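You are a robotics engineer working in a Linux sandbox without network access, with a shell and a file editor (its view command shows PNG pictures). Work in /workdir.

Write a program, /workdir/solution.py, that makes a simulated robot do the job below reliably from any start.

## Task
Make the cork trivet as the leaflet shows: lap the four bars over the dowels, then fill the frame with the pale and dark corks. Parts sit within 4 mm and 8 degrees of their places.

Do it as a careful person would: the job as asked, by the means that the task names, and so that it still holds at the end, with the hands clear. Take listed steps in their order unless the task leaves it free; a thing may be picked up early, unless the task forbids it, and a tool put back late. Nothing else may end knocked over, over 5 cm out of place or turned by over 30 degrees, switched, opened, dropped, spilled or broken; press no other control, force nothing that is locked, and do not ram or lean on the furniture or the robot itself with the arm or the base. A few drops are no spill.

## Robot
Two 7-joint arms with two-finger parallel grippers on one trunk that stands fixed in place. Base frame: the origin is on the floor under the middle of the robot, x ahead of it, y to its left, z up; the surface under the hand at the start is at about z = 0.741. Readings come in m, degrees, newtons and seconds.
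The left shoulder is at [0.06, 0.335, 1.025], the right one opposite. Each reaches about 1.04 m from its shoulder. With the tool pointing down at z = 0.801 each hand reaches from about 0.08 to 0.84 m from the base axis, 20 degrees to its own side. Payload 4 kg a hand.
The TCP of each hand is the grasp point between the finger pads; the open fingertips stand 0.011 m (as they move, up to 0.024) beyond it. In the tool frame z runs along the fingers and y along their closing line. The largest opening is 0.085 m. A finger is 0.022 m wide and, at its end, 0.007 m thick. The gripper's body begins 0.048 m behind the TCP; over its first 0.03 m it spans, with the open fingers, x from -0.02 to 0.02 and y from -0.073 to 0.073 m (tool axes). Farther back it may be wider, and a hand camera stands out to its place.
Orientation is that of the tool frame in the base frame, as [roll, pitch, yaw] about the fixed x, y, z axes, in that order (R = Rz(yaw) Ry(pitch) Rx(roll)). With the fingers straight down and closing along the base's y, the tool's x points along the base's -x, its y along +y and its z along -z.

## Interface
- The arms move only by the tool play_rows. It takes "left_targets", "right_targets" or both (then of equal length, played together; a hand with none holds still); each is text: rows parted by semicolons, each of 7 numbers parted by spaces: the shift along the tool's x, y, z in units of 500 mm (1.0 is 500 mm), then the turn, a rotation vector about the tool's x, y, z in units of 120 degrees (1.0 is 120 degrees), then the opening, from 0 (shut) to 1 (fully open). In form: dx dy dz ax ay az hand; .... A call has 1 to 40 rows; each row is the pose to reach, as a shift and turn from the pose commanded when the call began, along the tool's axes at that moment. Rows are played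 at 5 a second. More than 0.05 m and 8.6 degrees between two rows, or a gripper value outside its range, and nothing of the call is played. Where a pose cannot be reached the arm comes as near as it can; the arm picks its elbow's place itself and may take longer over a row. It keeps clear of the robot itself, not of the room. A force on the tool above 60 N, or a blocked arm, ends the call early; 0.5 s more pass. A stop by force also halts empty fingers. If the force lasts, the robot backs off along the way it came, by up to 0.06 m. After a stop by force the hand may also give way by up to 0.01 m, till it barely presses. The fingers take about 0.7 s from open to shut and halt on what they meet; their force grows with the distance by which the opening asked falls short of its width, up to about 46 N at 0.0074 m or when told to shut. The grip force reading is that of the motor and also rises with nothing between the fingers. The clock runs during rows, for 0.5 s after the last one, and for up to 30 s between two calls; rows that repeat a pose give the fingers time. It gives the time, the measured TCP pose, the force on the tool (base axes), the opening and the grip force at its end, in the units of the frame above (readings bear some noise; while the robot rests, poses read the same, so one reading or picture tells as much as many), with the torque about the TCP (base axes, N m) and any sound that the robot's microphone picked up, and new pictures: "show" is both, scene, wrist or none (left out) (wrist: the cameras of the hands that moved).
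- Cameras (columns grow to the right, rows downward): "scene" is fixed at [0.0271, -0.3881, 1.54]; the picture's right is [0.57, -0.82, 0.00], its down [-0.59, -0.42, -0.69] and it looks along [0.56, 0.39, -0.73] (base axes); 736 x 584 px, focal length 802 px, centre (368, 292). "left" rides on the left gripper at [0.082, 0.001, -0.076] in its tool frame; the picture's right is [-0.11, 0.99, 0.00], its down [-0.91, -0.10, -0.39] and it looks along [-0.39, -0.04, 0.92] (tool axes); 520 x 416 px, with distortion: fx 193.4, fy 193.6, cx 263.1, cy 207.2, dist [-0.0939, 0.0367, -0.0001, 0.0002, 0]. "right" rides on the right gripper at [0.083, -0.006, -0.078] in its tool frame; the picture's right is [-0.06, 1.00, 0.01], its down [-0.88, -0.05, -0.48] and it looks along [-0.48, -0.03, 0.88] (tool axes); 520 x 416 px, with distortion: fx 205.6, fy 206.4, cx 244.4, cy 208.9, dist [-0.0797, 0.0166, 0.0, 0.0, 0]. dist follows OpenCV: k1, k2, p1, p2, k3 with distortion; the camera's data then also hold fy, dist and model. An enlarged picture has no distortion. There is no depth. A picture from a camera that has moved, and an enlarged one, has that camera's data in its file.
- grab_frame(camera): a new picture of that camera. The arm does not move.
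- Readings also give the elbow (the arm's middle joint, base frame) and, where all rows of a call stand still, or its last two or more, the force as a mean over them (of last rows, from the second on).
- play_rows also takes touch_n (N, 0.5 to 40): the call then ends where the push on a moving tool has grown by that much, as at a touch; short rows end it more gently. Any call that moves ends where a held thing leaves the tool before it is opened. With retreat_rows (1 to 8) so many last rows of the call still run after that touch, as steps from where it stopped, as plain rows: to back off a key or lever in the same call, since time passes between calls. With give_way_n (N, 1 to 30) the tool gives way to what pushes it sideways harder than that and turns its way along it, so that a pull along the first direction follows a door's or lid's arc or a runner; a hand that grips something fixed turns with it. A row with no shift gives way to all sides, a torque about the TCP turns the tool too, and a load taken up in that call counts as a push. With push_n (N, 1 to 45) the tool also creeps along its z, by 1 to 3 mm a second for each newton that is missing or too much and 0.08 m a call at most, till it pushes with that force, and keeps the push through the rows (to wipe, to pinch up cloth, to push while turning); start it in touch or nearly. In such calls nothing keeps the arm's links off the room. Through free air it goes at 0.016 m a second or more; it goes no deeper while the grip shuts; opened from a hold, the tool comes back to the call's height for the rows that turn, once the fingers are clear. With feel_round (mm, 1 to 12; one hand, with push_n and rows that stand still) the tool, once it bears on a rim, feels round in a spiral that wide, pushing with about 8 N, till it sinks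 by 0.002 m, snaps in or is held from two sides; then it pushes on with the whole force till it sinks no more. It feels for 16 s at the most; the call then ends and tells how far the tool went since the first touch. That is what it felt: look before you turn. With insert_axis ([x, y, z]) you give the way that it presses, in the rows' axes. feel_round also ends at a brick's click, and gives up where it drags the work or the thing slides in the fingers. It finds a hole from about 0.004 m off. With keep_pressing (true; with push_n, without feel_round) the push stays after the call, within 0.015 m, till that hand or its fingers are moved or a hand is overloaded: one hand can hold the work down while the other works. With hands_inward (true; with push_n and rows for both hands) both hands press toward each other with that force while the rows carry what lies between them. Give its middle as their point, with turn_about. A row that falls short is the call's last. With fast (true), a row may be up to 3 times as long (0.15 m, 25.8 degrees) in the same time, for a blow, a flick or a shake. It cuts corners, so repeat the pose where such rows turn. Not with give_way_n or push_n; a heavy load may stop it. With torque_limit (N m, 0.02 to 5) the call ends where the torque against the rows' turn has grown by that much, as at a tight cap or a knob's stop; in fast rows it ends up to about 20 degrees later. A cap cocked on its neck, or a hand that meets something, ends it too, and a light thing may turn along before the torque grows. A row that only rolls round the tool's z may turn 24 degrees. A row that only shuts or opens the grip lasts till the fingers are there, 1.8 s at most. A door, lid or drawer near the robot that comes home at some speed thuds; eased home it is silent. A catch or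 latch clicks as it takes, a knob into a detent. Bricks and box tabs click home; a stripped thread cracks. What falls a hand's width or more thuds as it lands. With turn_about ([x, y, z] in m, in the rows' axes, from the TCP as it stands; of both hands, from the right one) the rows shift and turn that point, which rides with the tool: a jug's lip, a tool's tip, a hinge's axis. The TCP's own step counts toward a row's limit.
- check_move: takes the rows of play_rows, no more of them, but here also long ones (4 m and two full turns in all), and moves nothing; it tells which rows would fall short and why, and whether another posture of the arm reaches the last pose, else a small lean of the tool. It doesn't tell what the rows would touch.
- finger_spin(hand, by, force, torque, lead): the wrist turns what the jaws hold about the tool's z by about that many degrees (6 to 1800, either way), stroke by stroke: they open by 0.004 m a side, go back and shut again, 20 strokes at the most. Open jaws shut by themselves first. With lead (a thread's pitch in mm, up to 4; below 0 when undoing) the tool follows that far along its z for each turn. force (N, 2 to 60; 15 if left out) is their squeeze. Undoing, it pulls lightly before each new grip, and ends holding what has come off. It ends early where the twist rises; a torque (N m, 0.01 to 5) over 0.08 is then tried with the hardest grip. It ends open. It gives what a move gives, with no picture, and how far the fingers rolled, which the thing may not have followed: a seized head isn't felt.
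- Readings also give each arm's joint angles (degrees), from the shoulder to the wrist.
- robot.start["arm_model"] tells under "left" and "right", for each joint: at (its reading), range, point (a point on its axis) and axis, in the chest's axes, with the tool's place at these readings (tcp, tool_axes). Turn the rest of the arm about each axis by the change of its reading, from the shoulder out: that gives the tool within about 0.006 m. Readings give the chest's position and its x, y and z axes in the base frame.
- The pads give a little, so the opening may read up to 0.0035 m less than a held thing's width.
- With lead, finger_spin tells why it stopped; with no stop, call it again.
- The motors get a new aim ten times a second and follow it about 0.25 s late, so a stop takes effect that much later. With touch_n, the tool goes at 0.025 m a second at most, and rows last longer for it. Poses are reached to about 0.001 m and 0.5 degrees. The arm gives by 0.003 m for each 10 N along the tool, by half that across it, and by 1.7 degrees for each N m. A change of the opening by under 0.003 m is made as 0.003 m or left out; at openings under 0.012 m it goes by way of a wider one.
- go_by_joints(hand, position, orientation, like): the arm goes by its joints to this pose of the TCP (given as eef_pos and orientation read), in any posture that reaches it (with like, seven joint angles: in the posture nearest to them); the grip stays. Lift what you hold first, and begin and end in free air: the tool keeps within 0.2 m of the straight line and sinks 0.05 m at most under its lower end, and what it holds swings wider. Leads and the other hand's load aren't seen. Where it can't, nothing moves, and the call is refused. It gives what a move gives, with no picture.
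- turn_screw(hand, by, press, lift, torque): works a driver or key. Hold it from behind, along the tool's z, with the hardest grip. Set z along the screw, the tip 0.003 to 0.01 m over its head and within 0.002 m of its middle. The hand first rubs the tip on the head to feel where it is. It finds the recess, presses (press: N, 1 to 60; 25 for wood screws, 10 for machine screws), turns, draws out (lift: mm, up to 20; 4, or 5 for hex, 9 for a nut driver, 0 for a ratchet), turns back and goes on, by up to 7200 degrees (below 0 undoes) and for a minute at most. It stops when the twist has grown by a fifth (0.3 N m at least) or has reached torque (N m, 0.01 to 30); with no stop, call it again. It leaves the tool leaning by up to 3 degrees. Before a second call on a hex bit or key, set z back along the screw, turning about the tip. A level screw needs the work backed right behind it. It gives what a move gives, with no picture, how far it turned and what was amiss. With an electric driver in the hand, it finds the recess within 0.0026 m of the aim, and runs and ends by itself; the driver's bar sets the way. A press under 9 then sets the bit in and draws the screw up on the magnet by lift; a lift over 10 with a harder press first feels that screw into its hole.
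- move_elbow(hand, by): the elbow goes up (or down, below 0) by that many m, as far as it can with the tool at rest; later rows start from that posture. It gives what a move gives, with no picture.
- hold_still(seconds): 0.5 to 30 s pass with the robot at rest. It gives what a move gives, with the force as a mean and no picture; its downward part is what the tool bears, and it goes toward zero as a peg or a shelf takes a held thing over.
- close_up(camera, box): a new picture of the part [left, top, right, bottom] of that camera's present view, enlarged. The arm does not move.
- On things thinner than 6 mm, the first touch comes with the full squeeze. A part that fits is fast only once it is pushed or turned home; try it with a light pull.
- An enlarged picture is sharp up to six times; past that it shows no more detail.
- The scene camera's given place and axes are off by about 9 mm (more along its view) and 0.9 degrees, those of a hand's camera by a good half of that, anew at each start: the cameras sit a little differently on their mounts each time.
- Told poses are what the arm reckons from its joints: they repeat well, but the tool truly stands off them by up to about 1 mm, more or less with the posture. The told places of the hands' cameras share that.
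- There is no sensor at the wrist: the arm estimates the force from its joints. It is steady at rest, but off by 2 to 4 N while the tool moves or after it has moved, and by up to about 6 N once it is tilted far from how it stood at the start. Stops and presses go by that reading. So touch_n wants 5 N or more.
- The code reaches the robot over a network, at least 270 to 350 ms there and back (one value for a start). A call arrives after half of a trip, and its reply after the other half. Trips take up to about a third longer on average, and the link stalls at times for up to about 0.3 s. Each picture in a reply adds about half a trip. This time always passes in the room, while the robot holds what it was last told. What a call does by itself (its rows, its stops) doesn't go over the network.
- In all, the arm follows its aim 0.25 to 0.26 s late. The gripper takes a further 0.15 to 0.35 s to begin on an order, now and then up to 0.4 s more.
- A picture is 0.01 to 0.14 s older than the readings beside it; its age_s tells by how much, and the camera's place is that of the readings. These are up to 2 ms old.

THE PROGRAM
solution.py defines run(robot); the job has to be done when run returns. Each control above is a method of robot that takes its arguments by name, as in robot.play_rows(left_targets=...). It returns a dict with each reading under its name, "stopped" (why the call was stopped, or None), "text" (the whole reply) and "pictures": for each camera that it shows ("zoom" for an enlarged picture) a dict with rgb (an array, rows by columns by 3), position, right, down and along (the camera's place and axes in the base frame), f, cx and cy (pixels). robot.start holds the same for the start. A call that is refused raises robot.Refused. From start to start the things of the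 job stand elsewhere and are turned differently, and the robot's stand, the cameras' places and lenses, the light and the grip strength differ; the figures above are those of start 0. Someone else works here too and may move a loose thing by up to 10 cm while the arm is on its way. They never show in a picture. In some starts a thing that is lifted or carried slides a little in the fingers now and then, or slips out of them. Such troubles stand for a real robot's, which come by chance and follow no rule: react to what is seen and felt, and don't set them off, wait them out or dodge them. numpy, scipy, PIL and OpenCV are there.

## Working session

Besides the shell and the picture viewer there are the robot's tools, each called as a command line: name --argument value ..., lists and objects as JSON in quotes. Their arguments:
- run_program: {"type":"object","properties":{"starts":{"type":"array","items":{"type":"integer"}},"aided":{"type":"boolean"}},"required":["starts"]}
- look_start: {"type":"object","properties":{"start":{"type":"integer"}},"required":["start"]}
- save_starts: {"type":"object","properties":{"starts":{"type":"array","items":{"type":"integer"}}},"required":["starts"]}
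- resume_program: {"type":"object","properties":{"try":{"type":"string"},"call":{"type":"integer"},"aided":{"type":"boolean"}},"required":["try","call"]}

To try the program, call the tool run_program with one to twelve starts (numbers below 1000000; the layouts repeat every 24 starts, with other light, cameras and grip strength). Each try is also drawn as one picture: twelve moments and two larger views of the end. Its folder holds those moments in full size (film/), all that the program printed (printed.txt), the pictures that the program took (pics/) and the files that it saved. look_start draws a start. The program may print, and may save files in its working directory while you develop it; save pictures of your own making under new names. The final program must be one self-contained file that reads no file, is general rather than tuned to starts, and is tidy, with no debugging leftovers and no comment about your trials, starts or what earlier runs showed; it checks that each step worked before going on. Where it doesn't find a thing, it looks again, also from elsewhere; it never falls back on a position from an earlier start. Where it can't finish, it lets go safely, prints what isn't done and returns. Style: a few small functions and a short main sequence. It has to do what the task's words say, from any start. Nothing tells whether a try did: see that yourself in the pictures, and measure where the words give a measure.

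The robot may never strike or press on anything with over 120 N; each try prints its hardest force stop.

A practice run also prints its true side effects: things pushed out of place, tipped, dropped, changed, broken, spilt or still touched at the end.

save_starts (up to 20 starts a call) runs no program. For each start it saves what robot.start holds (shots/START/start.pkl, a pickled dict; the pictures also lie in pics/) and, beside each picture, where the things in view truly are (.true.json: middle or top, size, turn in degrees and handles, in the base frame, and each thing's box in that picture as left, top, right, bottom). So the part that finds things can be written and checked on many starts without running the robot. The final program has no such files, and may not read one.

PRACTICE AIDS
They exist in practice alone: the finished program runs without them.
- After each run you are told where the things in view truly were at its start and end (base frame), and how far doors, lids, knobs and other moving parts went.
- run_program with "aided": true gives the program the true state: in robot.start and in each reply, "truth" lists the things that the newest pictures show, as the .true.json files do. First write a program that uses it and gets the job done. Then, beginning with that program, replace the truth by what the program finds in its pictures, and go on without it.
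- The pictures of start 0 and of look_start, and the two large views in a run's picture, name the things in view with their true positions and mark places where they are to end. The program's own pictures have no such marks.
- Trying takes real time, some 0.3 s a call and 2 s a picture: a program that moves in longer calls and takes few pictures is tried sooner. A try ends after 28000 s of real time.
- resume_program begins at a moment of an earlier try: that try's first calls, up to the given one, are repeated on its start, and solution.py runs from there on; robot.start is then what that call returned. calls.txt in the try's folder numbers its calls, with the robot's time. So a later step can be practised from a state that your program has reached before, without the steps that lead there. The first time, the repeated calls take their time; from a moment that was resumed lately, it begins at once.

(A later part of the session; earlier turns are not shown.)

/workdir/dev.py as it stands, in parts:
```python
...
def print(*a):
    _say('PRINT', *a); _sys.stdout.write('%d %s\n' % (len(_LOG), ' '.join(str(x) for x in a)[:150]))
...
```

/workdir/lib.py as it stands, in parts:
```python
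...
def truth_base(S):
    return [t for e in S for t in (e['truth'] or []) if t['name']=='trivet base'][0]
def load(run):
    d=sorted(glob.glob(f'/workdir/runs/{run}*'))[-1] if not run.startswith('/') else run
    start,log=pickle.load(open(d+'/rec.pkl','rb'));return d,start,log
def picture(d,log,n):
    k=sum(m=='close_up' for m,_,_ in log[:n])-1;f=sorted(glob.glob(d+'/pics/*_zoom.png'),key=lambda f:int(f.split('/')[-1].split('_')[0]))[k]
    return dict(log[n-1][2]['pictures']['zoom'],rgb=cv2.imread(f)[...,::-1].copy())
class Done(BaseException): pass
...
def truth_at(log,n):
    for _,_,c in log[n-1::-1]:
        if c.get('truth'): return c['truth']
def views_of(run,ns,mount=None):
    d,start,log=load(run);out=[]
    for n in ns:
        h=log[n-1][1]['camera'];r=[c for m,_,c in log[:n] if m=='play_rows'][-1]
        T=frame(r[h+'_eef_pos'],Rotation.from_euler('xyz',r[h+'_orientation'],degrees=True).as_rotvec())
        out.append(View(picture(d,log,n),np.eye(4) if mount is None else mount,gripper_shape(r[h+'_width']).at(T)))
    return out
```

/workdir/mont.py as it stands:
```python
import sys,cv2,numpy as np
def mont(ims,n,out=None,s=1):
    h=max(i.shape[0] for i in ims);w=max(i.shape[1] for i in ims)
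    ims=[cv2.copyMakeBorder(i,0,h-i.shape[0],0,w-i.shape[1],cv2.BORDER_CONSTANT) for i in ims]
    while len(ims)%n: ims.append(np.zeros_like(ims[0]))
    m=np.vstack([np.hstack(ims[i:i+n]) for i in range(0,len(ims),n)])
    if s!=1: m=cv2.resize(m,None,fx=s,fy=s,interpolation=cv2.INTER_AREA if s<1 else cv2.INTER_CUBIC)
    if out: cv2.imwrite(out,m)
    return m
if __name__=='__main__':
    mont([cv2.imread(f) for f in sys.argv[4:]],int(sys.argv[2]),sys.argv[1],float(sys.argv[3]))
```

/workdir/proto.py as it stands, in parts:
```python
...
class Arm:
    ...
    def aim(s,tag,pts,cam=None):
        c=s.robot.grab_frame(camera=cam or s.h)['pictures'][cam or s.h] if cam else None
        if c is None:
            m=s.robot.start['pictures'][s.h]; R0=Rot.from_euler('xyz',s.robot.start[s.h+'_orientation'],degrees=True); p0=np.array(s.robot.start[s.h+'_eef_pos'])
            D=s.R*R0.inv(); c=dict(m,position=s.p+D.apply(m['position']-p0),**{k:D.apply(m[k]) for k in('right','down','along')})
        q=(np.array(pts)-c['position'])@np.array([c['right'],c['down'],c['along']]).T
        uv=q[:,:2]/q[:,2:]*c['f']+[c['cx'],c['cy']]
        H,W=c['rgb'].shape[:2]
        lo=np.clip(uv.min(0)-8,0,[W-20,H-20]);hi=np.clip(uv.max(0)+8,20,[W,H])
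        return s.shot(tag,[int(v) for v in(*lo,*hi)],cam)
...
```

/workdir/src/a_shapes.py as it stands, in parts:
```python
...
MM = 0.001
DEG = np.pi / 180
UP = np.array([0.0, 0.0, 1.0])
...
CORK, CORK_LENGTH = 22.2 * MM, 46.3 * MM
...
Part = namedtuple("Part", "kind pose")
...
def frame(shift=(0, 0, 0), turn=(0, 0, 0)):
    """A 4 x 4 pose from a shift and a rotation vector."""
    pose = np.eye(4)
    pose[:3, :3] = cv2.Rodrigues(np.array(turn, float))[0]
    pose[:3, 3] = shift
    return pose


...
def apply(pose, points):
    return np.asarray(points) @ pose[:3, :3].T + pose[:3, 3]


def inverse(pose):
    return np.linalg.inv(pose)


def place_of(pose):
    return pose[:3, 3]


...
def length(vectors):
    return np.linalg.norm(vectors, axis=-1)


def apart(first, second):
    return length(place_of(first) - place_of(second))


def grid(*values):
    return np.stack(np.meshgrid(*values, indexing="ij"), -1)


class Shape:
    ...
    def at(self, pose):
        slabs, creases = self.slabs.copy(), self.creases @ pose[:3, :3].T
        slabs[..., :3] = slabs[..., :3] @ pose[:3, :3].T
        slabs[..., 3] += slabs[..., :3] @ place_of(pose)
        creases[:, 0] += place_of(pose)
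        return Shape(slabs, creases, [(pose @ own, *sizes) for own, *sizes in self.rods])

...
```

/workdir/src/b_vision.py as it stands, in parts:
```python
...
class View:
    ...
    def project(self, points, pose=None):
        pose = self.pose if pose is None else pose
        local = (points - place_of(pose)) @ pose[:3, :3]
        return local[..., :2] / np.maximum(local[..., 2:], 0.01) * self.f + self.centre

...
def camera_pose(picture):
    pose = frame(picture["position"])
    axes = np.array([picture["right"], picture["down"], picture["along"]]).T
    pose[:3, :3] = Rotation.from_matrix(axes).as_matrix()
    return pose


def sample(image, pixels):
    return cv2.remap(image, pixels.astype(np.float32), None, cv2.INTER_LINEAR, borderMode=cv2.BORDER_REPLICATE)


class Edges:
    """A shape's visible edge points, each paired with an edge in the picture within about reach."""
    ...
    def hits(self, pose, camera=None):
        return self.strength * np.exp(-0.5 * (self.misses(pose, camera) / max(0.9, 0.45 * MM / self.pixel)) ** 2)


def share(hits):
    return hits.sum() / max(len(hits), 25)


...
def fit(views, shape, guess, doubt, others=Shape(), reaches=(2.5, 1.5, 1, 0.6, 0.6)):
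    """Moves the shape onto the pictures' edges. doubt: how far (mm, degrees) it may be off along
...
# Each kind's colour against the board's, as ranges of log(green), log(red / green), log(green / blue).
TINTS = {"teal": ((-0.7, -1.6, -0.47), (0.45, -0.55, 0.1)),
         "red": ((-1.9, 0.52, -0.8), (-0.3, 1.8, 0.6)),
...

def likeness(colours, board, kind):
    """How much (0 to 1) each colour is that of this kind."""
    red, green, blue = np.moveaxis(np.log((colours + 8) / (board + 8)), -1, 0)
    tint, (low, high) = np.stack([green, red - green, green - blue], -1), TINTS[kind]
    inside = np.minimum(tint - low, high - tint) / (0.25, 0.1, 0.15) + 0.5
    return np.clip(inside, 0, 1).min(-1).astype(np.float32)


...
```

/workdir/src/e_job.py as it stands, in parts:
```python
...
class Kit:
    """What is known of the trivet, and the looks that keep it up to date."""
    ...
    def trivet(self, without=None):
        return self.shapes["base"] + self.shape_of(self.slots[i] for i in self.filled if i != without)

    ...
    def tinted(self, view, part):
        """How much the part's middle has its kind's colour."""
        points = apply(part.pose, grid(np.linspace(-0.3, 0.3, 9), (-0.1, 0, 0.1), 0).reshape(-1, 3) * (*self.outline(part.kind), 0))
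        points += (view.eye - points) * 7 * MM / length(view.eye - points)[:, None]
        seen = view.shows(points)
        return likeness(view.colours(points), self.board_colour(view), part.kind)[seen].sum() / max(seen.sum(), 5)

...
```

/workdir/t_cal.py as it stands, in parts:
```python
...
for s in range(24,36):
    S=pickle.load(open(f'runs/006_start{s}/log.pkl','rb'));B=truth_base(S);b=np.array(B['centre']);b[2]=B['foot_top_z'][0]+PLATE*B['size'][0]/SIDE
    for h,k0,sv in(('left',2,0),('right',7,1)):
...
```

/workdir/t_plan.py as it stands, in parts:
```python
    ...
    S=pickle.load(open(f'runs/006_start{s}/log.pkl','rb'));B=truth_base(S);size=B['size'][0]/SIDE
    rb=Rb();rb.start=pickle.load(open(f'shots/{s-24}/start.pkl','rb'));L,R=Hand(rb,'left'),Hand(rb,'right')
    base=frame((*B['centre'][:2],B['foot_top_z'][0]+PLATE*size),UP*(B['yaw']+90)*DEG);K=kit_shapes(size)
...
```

```bash
cd /workdir && cat > t_meta.py <<'EOF'
from lib import *
import sys
def metas(run):
    d,start,log=load(run);M=pickle.load(open(d+'/meta.pkl','rb'));out=[]
    for i in range(0,len(M)-2,3):
        m=M[i];out.append(dict(m,run=run,ns=[x['n'] for x in M[i:i+3]],truth={(t['name'],*t['centre']):t for x in M[i:i+3] for t in truth_at(log,x['n'])}))
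    return out
if __name__=='__main__':
    ims=[]
    for s in range(48,55):
        ms=metas(f'010_start{s}');m=ms[-1]
        print(s,[(x['tag'][0],x['ns'][0]) for x in ms])
        ims.append(views_of(m['run'],m['ns'][1:2],m['mount'])[0].image[...,::-1].astype('u1'))
        if s in(49,51,54): print([(t['name'][:4],t['tilt'],t['centre'][2]) for t in m['truth'].values() if 'bar' in t['name']])
    mont(ims,4,'tmp/m1.png',0.9)
EOF
python t_meta.py; grep -B6 -A1 "left the tool" runs/010_start5[24]/dbg.txt | cut -c1-150 | head -24
```

```text
48 [('p', 103), ('p', 126), ('d', 143), ('d', 160), ('d', 177), ('p', 201), ('d', 218), ('d', 235)]
49 [('d', 41), ('d', 58), ('d', 75)]
[('teal', 8, 0.764), ('teal', 15, 0.76), ('red ', 0, 0.749), ('red ', 20, 0.765)]
50 [('p', 107), ('p', 130), ('d', 147), ('d', 164), ('d', 181), ('p', 204), ('d', 221), ('d', 238), ('d', 255)]
51 [('d', 41), ('d', 58), ('d', 75), ('d', 92)]
[('teal', 180, 0.764), ('teal', 89, 0.768), ('red ', 90, 0.779), ('red ', 0, 0.764)]
52 [('d', 90), ('d', 107), ('d', 124), ('d', 141)]
53 [('p', 105), ('p', 128), ('d', 145), ('d', 162), ('d', 179), ('p', 202), ('d', 219), ('d', 236), ('d', 253)]
54 [('d', 70), ('d', 87), ('d', 105), ('d', 122), ('d', 139), ('d', 156)]
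[('teal', 0, 0.75), ('teal', 0, 0.757), ('red ', 5, 0.769), ('red ', 0, 0.75)]
runs/010_start52/dbg.txt- 70 choose <_run> red left cost 0.6 grip 0.6 at [523.3 301.  750.6   0.    0.   81.2] att [-0.  0. 81.]
runs/010_start52/dbg.txt- 72 fit <pick> 0.90 d[ 0.1  0.2 -0.1  0.   0.1  0. ]
runs/010_start52/dbg.txt- 72 tinted <pick> red 1.00
runs/010_start52/dbg.txt- 73 grip <pick> ask 27.1 got 26.8
runs/010_start52/dbg.txt- 74 lower <pick> short -0.1 err [ 0.  -0.4 -0.1] F [-0.6, 0.7, 2.0]
runs/010_start52/dbg.txt- 75 grip <pick> ask 7.1 got 15.1
runs/010_start52/dbg.txt: 76    stopped stopped in row 5 (left hand): the held thing left the tool; the commanded pose is now the 
runs/010_start52/dbg.txt: 76 PRINT the left arm stopped: stopped in row 5 (left hand): the held thing left the tool; the commanded pose is now the mea
runs/010_start52/dbg.txt- 79 fit <pin> 0.71 d[-0.4  0.   0.   0.   0.2 -0.1]
--
runs/010_start54/dbg.txt- 30 choose <fill> teal left cost 0.6 grip 0.6 at [644.8 269.1 750.6  -0.1   0.1  74.7] att [-0.  0. 75.]
runs/010_start54/dbg.txt- 32 fit <pick> 0.87 d[-0.1 -0.2 -0.2  0.   0.6  0. ]
runs/010_start54/dbg.txt- 32 tinted <pick> teal 1.00
runs/010_start54/dbg.txt- 33 grip <pick> ask 29.0 got 29.2
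runs/010_start54/dbg.txt- 34 lower <pick> short -0.1 err [ 0.1 -0.2 -0.1] F [0.3, 0.3, 1.0]
runs/010_start54/dbg.txt- 35 grip <pick> ask 9.0 got 17.2
runs/010_start54/dbg.txt: 37    stopped stopped in row 5 (left hand): the held thing left the tool; the commanded pose is now the 
runs/010_start54/dbg.txt- 38 grip <release> ask 22.0 got 21.6
runs/010_start54/dbg.txt: 39 PRINT the left arm stopped: stopped in row 5 (left hand): the held thing left the tool; the commanded pose is now the mea
runs/010_start54/dbg.txt- 41 fit <pin> 0.79 d[ 0.7 -0.2 -0.1  0.   0.2  0.2]
```

View /workdir/tmp/m1.png

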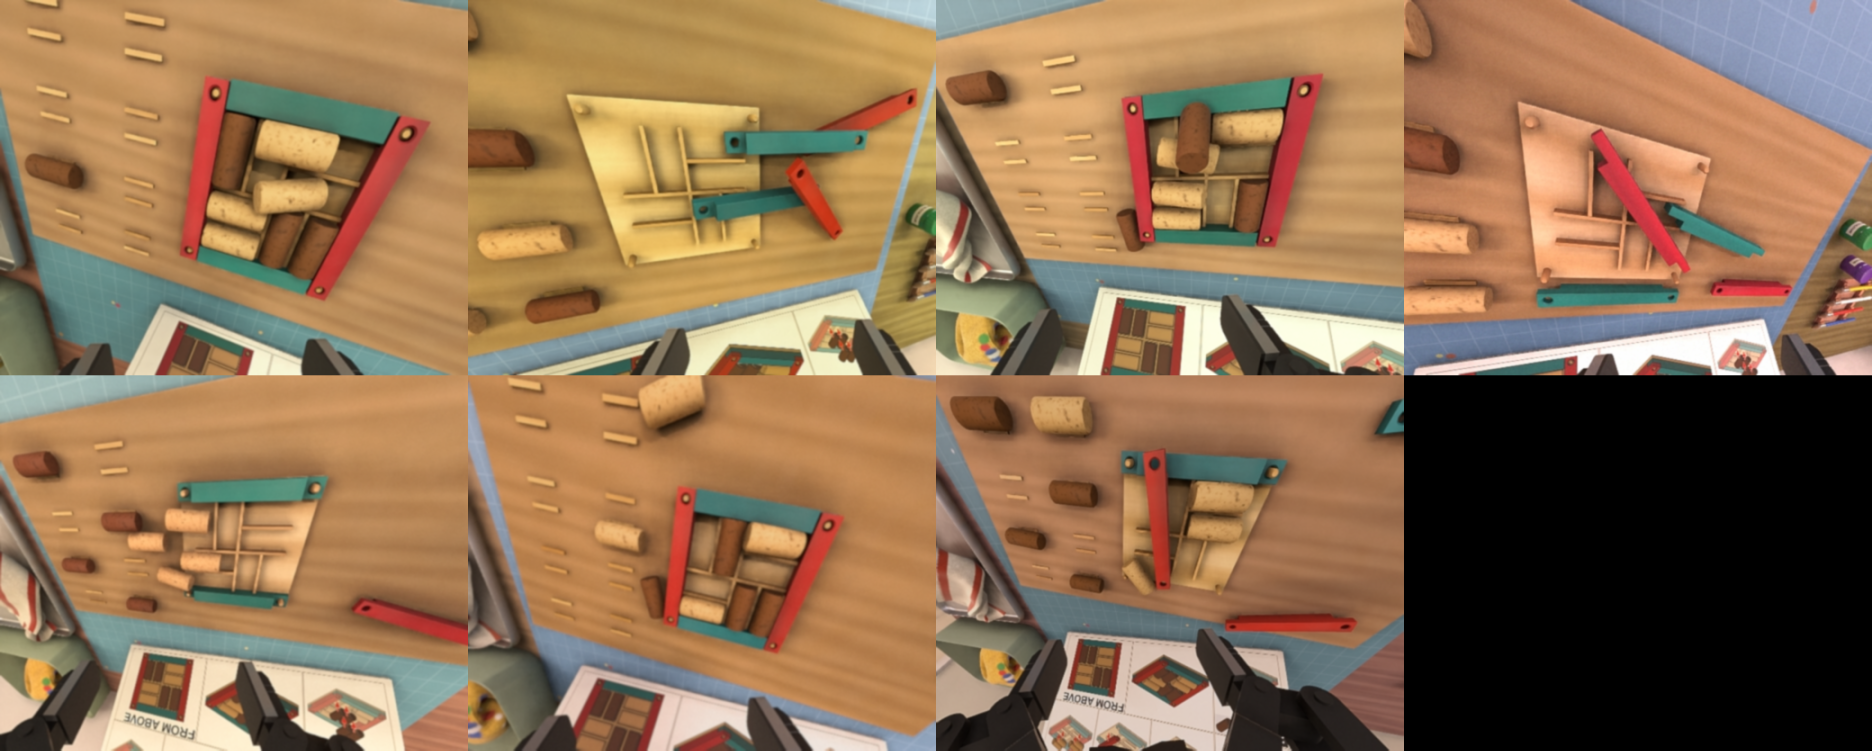

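```bash
cd /workdir
cat > t_sits2.py <<'EOF'
from t_meta import *
D=[]
for s in range(48,55):
    for m in metas(f'010_start{s}'):
        m['views']=views_of(m['run'],m['ns'],m['mount']);D.append(m)
R={}
for m in D:
    k=Kit(m['base'],m['size']);k.filled=m['filled'];V=m['views']
    if len(k.filled)<4: continue
    T=[t for t in m['truth'].values() if t['name'].endswith(('cork','bar'))]
    sb,k.base=fit(V,k.trivet(),k.base,(2,2,0,0,0,1.5))
    for i in range(4,12):
        sl=k.slots[i];g=k.base@sl.pose;ds=sorted((length(t['centre']-place_of(g)),t['name']) for t in T)
        st='full' if ds[0][0]<.004 else 'empty' if ds[0][0]>.021 else 'other'
        u,p=fit(V,k.shapes[sl.kind],g,(1.5,1.5,1.5,0,2,2),k.trivet(i).at(k.base))
        R.setdefault((sl.kind,st),[]).append((u,np.mean([k.tinted(v,Part(sl.kind,p)) for v in V]),apart(p,g)*1e3,sb))
for key in sorted(R):
    a=np.array(R[key]);print(key,len(a),*[np.percentile(a[:,j],(0,10,50,90,100)) for j in range(4)])
EOF
python t_sits2.py; cat t_col.py
```

```text
('dark', 'empty') 81 [0.17 0.29 0.5  0.61 0.67] [0.   0.   0.   0.02 0.22] [0.11 0.43 1.52 2.31 3.03] [0.47 0.53 0.67 0.7  0.8 ]
('dark', 'full') 18 [0.28 0.31 0.59 0.73 0.75] [0.93 0.94 1.   1.   1.  ] [0.36 0.5  1.06 1.66 1.79] [0.47 0.48 0.59 0.62 0.7 ]
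('dark', 'other') 5 [0.28 0.3  0.4  0.41 0.42] [0.01 0.01 0.01 0.25 0.4 ] [1.02 1.06 1.28 1.44 1.47] [0.56 0.58 0.62 0.63 0.64]
('pale', 'empty') 56 [0.2  0.28 0.41 0.53 0.62] [0.   0.01 0.22 0.54 0.73] [0.54 1.02 1.85 2.32 2.78] [0.47 0.51 0.67 0.74 0.8 ]
('pale', 'full') 35 [0.45 0.66 0.74 0.82 0.84] [0.25 0.41 0.77 0.94 0.98] [0.27 0.41 0.96 1.53 1.74] [0.47 0.49 0.61 0.68 0.74]
('pale', 'other') 13 [0.33 0.34 0.51 0.55 0.56] [0.36 0.42 0.69 0.78 0.81] [0.53 0.62 0.76 2.14 2.28] [0.56 0.59 0.62 0.68 0.7 ]
from lib import *
CAL=pickle.load(open('tmp/cal.pkl','rb'))
R={};ims=[]
def feat(c):
    l=np.log(c+8);return np.stack([l.mean(-1),l[...,0]-l[...,1],l[...,1]-l[...,2]],-1)
for s in range(24,36):
    S=pickle.load(open(f'runs/006_start{s}/log.pkl','rb'))
    for h,k in(('left',0),('right',1)):
        m,base,size=CAL[s,h];v=View(S[k]['pic'],m)
        top,pl=v.from_above(base[:3,3]+[0,0,0.005],(0.2,0.36),0.0015)
        loc=apply(inverse(base),pl);ok=v.shows(pl.reshape(-1,3)).reshape(pl.shape[:2])
        bm=(abs(loc[...,0])<0.12)&(abs(loc[...,1])<0.25)&(abs(loc[...,:2]).max(-1)>0.085)&ok
        board=np.median(top[bm],0);plate=np.median(top[abs(loc[...,:2]).max(-1)<0.06],0)
        R.setdefault('board',[]).append(feat(board));R.setdefault('plate',[]).append(feat(plate)-feat(board))
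        for t in S[k]['truth']:
            n=t['name'].split()[0]
            if n in BARS+CORKS and('bar' in t['name'] or 'cork' in t['name']):
                P=frame(t['centre'])@spin('z',t['yaw']*DEG);pts=apply(P,[(x,y,0) for x in np.linspace(-.3,.3,7)*t['size'][0] for y in(-.004,0,.004)])
                if v.shows(pts).all(): R.setdefault(n,[]).append(feat(np.median(sample(v.image,v.project(pts)[None])[0],0))-feat(board))
        if h=='right': ims.append((top*ok[...,None]).astype('u1')[::-1,::-1,::-1])
for n,a in R.items(): a=np.array(a);print(n,len(a),'mean',a.mean(0),'sd',a.std(0),'min',a.min(0),'max',a.max(0))
mont(ims,3,'tmp/m1.png',1)
```

save_starts --starts '[1008,1009,1010,1011,1012,1013,1014,1015,1016,1017,1018,1019,1032,1033,1034,1035,1036,1037,1038,1039]'

```text
shots/1008: start.pkl, pics/000_scene.true.json, pics/000_right.true.json, pics/000_left.true.json
shots/1009: start.pkl, pics/000_scene.true.json, pics/000_right.true.json, pics/000_left.true.json
shots/1010: start.pkl, pics/000_scene.true.json, pics/000_right.true.json, pics/000_left.true.json
shots/1011: start.pkl, pics/000_scene.true.json, pics/000_right.true.json, pics/000_left.true.json
shots/1012: start.pkl, pics/000_scene.true.json, pics/000_right.true.json, pics/000_left.true.json
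shots/1013: start.pkl, pics/000_scene.true.json, pics/000_right.true.json, pics/000_left.true.json
shots/1014: start.pkl, pics/000_scene.true.json, pics/000_right.true.json, pics/000_left.true.json
shots/1015: start.pkl, pics/000_scene.true.json, pics/000_right.true.json, pics/000_left.true.json
shots/1016: start.pkl, pics/000_scene.true.json, pics/000_right.true.json, pics/000_left.true.json
shots/1017: start.pkl, pics/000_scene.true.json, pics/000_right.true.json, pics/000_left.true.json
shots/1018: start.pkl, pics/000_scene.true.json, pics/000_right.true.json, pics/000_left.true.json
shots/1019: start.pkl, pics/000_scene.true.json, pics/000_right.true.json, pics/000_left.true.json
shots/1032: start.pkl, pics/000_scene.true.json, pics/000_right.true.json, pics/000_left.true.json
shots/1033: start.pkl, pics/000_scene.true.json, pics/000_right.true.json, pics/000_left.true.json
shots/1034: start.pkl, pics/000_scene.true.json, pics/000_right.true.json, pics/000_left.true.json
shots/1035: start.pkl, pics/000_scene.true.json, pics/000_right.true.json, pics/000_left.true.json
shots/1036: start.pkl, pics/000_scene.true.json, pics/000_right.true.json, pics/000_left.true.json
shots/1037: start.pkl, pics/000_scene.true.json, pics/000_right.true.json, pics/000_left.true.json
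shots/1038: start.pkl, pics/000_scene.true.json, pics/000_right.true.json, pics/000_left.true.json
shots/1039: start.pkl, pics/000_scene.true.json, pics/000_right.true.json, pics/000_left.true.json
```

save_starts --starts '[1040,1041,1042,1043,1056,1057,1058,1059,1060,1061,1062,1063,1064,1065,1066,1067,1080,1081,1082,1083]'

```text
shots/1040: start.pkl, pics/000_scene.true.json, pics/000_right.true.json, pics/000_left.true.json
shots/1041: start.pkl, pics/000_scene.true.json, pics/000_right.true.json, pics/000_left.true.json
shots/1042: start.pkl, pics/000_scene.true.json, pics/000_right.true.json, pics/000_left.true.json
shots/1043: start.pkl, pics/000_scene.true.json, pics/000_right.true.json, pics/000_left.true.json
shots/1056: start.pkl, pics/000_scene.true.json, pics/000_right.true.json, pics/000_left.true.json
shots/1057: start.pkl, pics/000_scene.true.json, pics/000_right.true.json, pics/000_left.true.json
shots/1058: start.pkl, pics/000_scene.true.json, pics/000_right.true.json, pics/000_left.true.json
shots/1059: start.pkl, pics/000_scene.true.json, pics/000_right.true.json, pics/000_left.true.json
shots/1060: start.pkl, pics/000_scene.true.json, pics/000_right.true.json, pics/000_left.true.json
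shots/1061: start.pkl, pics/000_scene.true.json, pics/000_right.true.json, pics/000_left.true.json
shots/1062: start.pkl, pics/000_scene.true.json, pics/000_right.true.json, pics/000_left.true.json
shots/1063: start.pkl, pics/000_scene.true.json, pics/000_right.true.json, pics/000_left.true.json
shots/1064: start.pkl, pics/000_scene.true.json, pics/000_right.true.json, pics/000_left.true.json
shots/1065: start.pkl, pics/000_scene.true.json, pics/000_right.true.json, pics/000_left.true.json
shots/1066: start.pkl, pics/000_scene.true.json, pics/000_right.true.json, pics/000_left.true.json
shots/1067: start.pkl, pics/000_scene.true.json, pics/000_right.true.json, pics/000_left.true.json
shots/1080: start.pkl, pics/000_scene.true.json, pics/000_right.true.json, pics/000_left.true.json
shots/1081: start.pkl, pics/000_scene.true.json, pics/000_right.true.json, pics/000_left.true.json
shots/1082: start.pkl, pics/000_scene.true.json, pics/000_right.true.json, pics/000_left.true.json
shots/1083: start.pkl, pics/000_scene.true.json, pics/000_right.true.json, pics/000_left.true.json
```

save_starts --starts '[1084,1085,1086,1087,1088,1089,1090,1091,1104,1105,1106,1107,1108,1109,1110,1111,1112,1113,1114,1115]'

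```text
shots/1084: start.pkl, pics/000_scene.true.json, pics/000_right.true.json, pics/000_left.true.json
shots/1085: start.pkl, pics/000_scene.true.json, pics/000_right.true.json, pics/000_left.true.json
shots/1086: start.pkl, pics/000_scene.true.json, pics/000_right.true.json, pics/000_left.true.json
shots/1087: start.pkl, pics/000_scene.true.json, pics/000_right.true.json, pics/000_left.true.json
shots/1088: start.pkl, pics/000_scene.true.json, pics/000_right.true.json, pics/000_left.true.json
shots/1089: start.pkl, pics/000_scene.true.json, pics/000_right.true.json, pics/000_left.true.json
shots/1090: start.pkl, pics/000_scene.true.json, pics/000_right.true.json, pics/000_left.true.json
shots/1091: start.pkl, pics/000_scene.true.json, pics/000_right.true.json, pics/000_left.true.json
shots/1104: start.pkl, pics/000_scene.true.json, pics/000_right.true.json, pics/000_left.true.json
shots/1105: start.pkl, pics/000_scene.true.json, pics/000_right.true.json, pics/000_left.true.json
shots/1106: start.pkl, pics/000_scene.true.json, pics/000_right.true.json, pics/000_left.true.json
shots/1107: start.pkl, pics/000_scene.true.json, pics/000_right.true.json, pics/000_left.true.json
shots/1108: start.pkl, pics/000_scene.true.json, pics/000_right.true.json, pics/000_left.true.json
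shots/1109: start.pkl, pics/000_scene.true.json, pics/000_right.true.json, pics/000_left.true.json
shots/1110: start.pkl, pics/000_scene.true.json, pics/000_right.true.json, pics/000_left.true.json
shots/1111: start.pkl, pics/000_scene.true.json, pics/000_right.true.json, pics/000_left.true.json
shots/1112: start.pkl, pics/000_scene.true.json, pics/000_right.true.json, pics/000_left.true.json
shots/1113: start.pkl, pics/000_scene.true.json, pics/000_right.true.json, pics/000_left.true.json
shots/1114: start.pkl, pics/000_scene.true.json, pics/000_right.true.json, pics/000_left.true.json
shots/1115: start.pkl, pics/000_scene.true.json, pics/000_right.true.json, pics/000_left.true.json
```

```bash
cd /workdir && cat > t_col2.py <<'EOF'
from lib import *
import json
R={};ims=[];sizes=[];tilts=set()
def feat(c):
    l=np.log(c+8.);return np.stack([l[...,1],l[...,0]-l[...,1],l[...,1]-l[...,2]],-1)
for d in sorted(glob.glob('shots/*'),key=lambda d:int(d[6:])):
    st=pickle.load(open(d+'/start.pkl','rb'))
    for cam in('left','right','scene'):
        p=st['pictures'][cam];T=json.load(open(f'{d}/pics/000_{cam}.true.json'));T=T if isinstance(T,list) else [v for v in T.values() if isinstance(v,list)][0]
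        B=[t for t in T if t['name']=='trivet base']
        if not B: continue
        B=B[0];base=frame((*B['centre'][:2],B['foot_top_z'][0]),UP*(B['yaw']+90)*DEG);C=inverse(camera_pose(p))
        def proj(P): return cv2.projectPoints(apply(C,P),np.zeros(3),np.zeros(3),np.array([[p['f'],0,p['cx']-.5],[0,p.get('fy',p['f']),p['cy']-.5],[0,0,1.]]),np.array(p.get('dist',[0]*5),float))[0][:,0]
        G=grid(np.linspace(-.1,.1,21),np.linspace(-.26,.26,53),0).reshape(-1,3);G=G[abs(G).max(1)>.08]
        im=p['rgb'].astype('f4');c=sample(im,proj(apply(base,G))[None])[0];c=c[c[:,0]>c[:,2]*1.15];board=np.median(c,0)
        R.setdefault('board',[]).append((*feat(board),int(d[6:])))
        if cam=='scene': sizes.append(B['size'][0])
        pal=[]
        for t in T:
            if t['name'].endswith((' bar',' cork')):
                tilts.add((t['name'],t['tilt']//10*10))
                u=proj([np.add(t['centre'],(0,0,.004))])[0]
                if cam!='scene' and 20<u[0]<500 and 20<u[1]<290 and length(np.subtract(t['centre'],p['position']))<.46:
                    b=[v for k,v in t.items() if 'box' in k][0];u=np.array([b[0]+b[2],b[1]+b[3]])/2-.5
                    f=feat(sample(cv2.GaussianBlur(im,(0,0),1),u[None,None])[0,0])-feat(board);R.setdefault(t['name'][:4],[]).append((*f,int(d[6:])))
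                    if t['name'][0]=='p': pal.append(f[0])
        if pal:
            u=proj([place_of(base)])[0].astype(int);ims.append((np.median(pal),d[6:],cv2.getRectSubPix(p['rgb'],(230,130),(float(u[0]-20),float(u[1])))[...,::-1]))
for n,a in R.items(): a=np.array(a);print(n,len(a),*[np.percentile(a[:,j],(0,2,50,98,100)) for j in range(3)])
print(min(sizes),max(sizes),tilts)
ims.sort(key=lambda x:x[0]);sel=ims[:8]+ims[-4:];print([(round(float(a),2),b) for a,b,_ in sel]);mont([i for _,_,i in sel],4,'tmp/m1.png',1.6)
EOF
python t_col2.py
```

```text
board 216 [4.67 4.74 4.97 5.19 5.22] [0.07 0.19 0.3  0.42 0.49] [0.19 0.25 0.38 0.52 0.6 ]
teal 44 [-0.31 -0.27 -0.02  0.11  0.12] [-1.19 -1.1  -0.92 -0.77 -0.76] [-0.49 -0.4  -0.3  -0.19 -0.15]
red  31 [-0.96 -0.92 -0.75 -0.58 -0.55] [0.64 0.65 0.76 0.94 0.95] [-0.57 -0.49 -0.21 -0.02  0.04]
pale 90 [0.27 0.27 0.38 0.51 0.52] [-0.33 -0.28 -0.17 -0.04 -0.03] [-0.1  -0.07  0.02  0.11  0.11]
dark 98 [-0.54 -0.5  -0.38 -0.26 -0.23] [0.1  0.1  0.19 0.24 0.25] [-0.03 -0.02  0.16  0.28  0.3 ]
0.125 0.142 {('dark cork', 0), ('red frame bar', 0), ('pale cork', 0), ('teal frame bar', 0)}
[(0.28, '1064'), (0.3, '1041'), (0.31, '10'), (0.31, '1060'), (0.31, '1110'), (0.31, '1059'), (0.32, '1082'), (0.32, '1019'), (0.47, '1105'), (0.48, '1085'), (0.49, '1018'), (0.51, '1032')]
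```

View /workdir/tmp/m1.png

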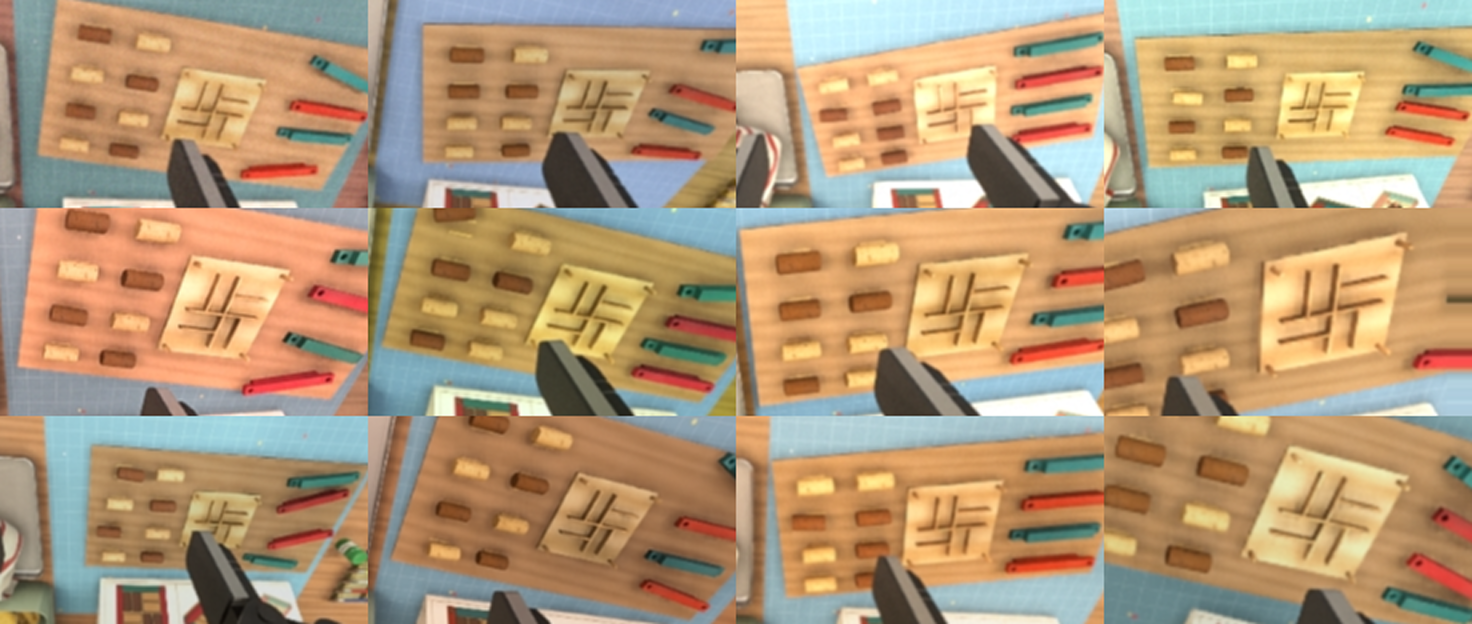

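```bash
cd /workdir && python - <<'EOF'
import re
s=open('src/b_vision.py').read()
a=s.index('TINTS = {');b=s.index('def likeness')
s=s[:a]+'''TINTS = {"teal": ((-0.8, -1.7, -0.7), (0.4, -0.55, 0.1)),
         "red": ((-1.9, 0.47, -0.9), (-0.3, 1.8, 0.6)),
         "pale": ((0.13, -0.42, -0.22), (0.75, 0.05, 0.3)),
         "dark": ((-1.3, 0.06, -0.2), (-0.14, 0.45, 0.55))}


'''+s[b:]
open('src/b_vision.py','w').write(s)
s=open('t_sits2.py').read()
s=s.replace("R={}","""R={}
def tex(V,p,size,others):
    up=inverse(p)[:3,:3]@(np.mean([v.eye for v in V],0)-place_of(p));a0=np.arctan2(up[2],up[1])
    g=grid(np.linspace(-.017,.017,69),a0+np.linspace(-.55,.55,25));P=np.dstack([g[...,0],np.cos(g[...,1])*CORK*size/2,np.sin(g[...,1])*CORK*size/2])
    M=[np.log(sample(v.image,v.project(apply(p,P)))[...,1]+8) for v in V];M=[cv2.GaussianBlur(m,(0,0),1.2) for m in M];M=[(m-cv2.blur(m,(1,13))).ravel() for m in M]
    C=np.corrcoef(M);return (C[0,1]+C[0,2]+C[1,2])/3,np.mean([m.std() for m in M])*10
def pol(V,sh,p,others):
    o=[]
    for v in V:
        e=Edges(v,sh,p,.6*MM,others);c=v.project(place_of(p));n=e.normals*np.sign(((e.found-c)*e.normals).sum(1))[:,None]
        d=(sample(v.image,(e.found-1.5*n)[None])-sample(v.image,(e.found+1.5*n)[None]))[0].sum(1)
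        o.append((share(e.hits(p)),share(e.hits(p)*(d>0))))
    return np.mean(o,0)
""").replace("apart(p,g)*1e3,sb))","*tex(V,p,k.size,0),*pol(V,k.shapes[sl.kind],p,k.trivet(i).at(k.base))))").replace("range(4)]","range(6)]")
open('t_sits2.py','w').write(s)
EOF
python t_sits2.py
```

```text
('dark', 'empty') 81 [0.17 0.29 0.5  0.61 0.67] [0.   0.   0.   0.13 0.22] [-0.2  -0.12  0.03  0.41  0.56] [0.15 0.19 0.26 0.41 0.73] [0.34 0.47 0.57 0.68 0.72] [0.04 0.06 0.15 0.36 0.46]
('dark', 'full') 18 [0.28 0.31 0.59 0.73 0.75] [0.96 0.99 1.   1.   1.  ] [0.22 0.37 0.66 0.82 0.86] [0.07 0.08 0.1  0.15 0.19] [0.49 0.51 0.65 0.77 0.8 ] [0.23 0.25 0.37 0.58 0.62]
('dark', 'other') 5 [0.28 0.3  0.4  0.41 0.42] [0.04 0.04 0.04 0.3  0.47] [0.33 0.36 0.51 0.55 0.57] [0.76 0.79 0.98 1.05 1.07] [0.38 0.42 0.51 0.51 0.51] [0.1  0.11 0.21 0.23 0.24]
('pale', 'empty') 56 [0.2  0.28 0.41 0.53 0.62] [0.   0.04 0.31 0.63 0.76] [-0.05  0.09  0.26  0.53  0.62] [0.2  0.29 0.47 0.61 0.8 ] [0.31 0.4  0.53 0.62 0.65] [0.03 0.05 0.1  0.21 0.32]
('pale', 'full') 35 [0.45 0.66 0.74 0.82 0.84] [0.31 0.5  0.84 0.97 0.99] [0.28 0.69 0.83 0.87 0.91] [0.1  0.1  0.14 0.2  0.32] [0.55 0.72 0.81 0.85 0.86] [0.51 0.65 0.75 0.82 0.85]
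('pale', 'other') 13 [0.33 0.34 0.51 0.55 0.56] [0.45 0.52 0.72 0.84 0.89] [-0.13 -0.05  0.06  0.35  0.37] [0.13 0.17 0.18 0.24 0.26] [0.4  0.41 0.6  0.62 0.63] [0.24 0.26 0.52 0.57 0.58]
```

```bash
cd /workdir && grep -B18 -m1 calibrate runs/009_start30/dbg.txt | awk 'NR%3==1' | cut -c1-140; grep -h calibrate runs/009_start30/dbg.txt | tail -1; grep -ho "sup .*" runs/010*/dbg.txt | tr '\n' ' '; python - <<'EOF'
import json,glob,numpy as np
o={};tall={}
for f in glob.glob('/workdir/shots/*/pics/*.true.json'):
    T=json.load(open(f));T=T if isinstance(T,list) else [v for v in T.values() if isinstance(v,list)][0]
    B=[t for t in T if t['name']=='trivet base']
    if not B: continue
    B=B[0];a=np.radians(B['yaw']+90);R=np.array([[np.cos(a),np.sin(a)],[-np.sin(a),np.cos(a)]])
    for t in T:
        if 'centre' in t and 'foot_top_z' in t: tall.setdefault(t['name'],[]).append([*R@(np.subtract(t['centre'],B['centre'])[:2]),t['foot_top_z'][1]-B['foot_top_z'][0],*t['size'][:2]])
np.set_printoptions(precision=3,suppress=True)
for n,a in tall.items(): a=np.array(a);print(n,len(a),a.min(0),a.max(0))
EOF
```

```text
 14 fit <<genexpr>> 0.89 d[-0.4  0.2  1.7  0.   0.  -0.1]
 14 fit <<genexpr>> 0.92 d[-0.4  0.5  1.9  0.   0.  -0.1]
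 14 fit <<genexpr>> 0.88 d[ 0.5 -0.4  0.9  0.   0.   0. ]
 14 fit <<genexpr>> 0.90 d[-0.2  0.   0.8  0.   0.   0.1]
 14 fit <<genexpr>> 0.90 d[ 0.1 -0.6  0.4  0.   0.   0. ]
 14 fit <<genexpr>> 0.92 d[-0.4 -0.4  0.5  0.   0.   0. ]
 14 calibrate <measure_base> mount [ 2.5  0.2  3.5 -0.1  0.6 -0.4] base [585.3  82.9 748.1   0.    0.   -6.6] L 141.9 sup 0.55
 28 calibrate <measure_base> mount [-0.9 -1.7  1.7  0.2 -0.3  0.1] base [585.8  82.1 748.1   0.    0.   -6.8] L 141.4 sup 0.89
sup 0.80 sup 0.86 sup 0.78 sup 0.74 sup 0.84 sup 0.85 sup 0.79 sup 0.87 sup 0.83 sup 0.84 sup 0.77 sup 0.77 sup 0.86 sup 0.82 trivet base 216 [0.    0.    0.021 0.125 0.125] [0.    0.    0.024 0.142 0.142]
teal frame bar 432 [-0.109  0.148  0.015  0.125  0.015] [0.099 0.213 0.017 0.142 0.017]
red frame bar 432 [-0.059  0.141  0.015  0.125  0.015] [0.105 0.203 0.017 0.142 0.017]
pale cork 864 [-0.098 -0.227  0.021  0.044  0.021] [ 0.099 -0.117  0.025  0.05   0.024]
dark cork 864 [-0.108 -0.235  0.021  0.044  0.021] [ 0.096 -0.111  0.025  0.05   0.024]
project board 192 [0.    0.    0.002 0.511 0.25 ] [0.    0.    0.003 0.582 0.281]
steel tray 99 [-0.059 -0.467  0.012  0.227  0.265] [ 0.101 -0.417  0.015  0.261  0.308]
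green poster colour jar 69 [0.01  0.302 0.038 0.031 0.031] [0.082 0.352 0.044 0.035 0.035]
paint caddy 33 [-0.131  0.406  0.018  0.237  0.077] [-0.012  0.45   0.021  0.266  0.087]
black poster colour jar 9 [0.001 0.409 0.038 0.031 0.031] [0.017 0.423 0.038 0.031 0.031]
purple poster colour jar 6 [0.022 0.379 0.038 0.031 0.031] [0.091 0.41  0.039 0.031 0.031]
```

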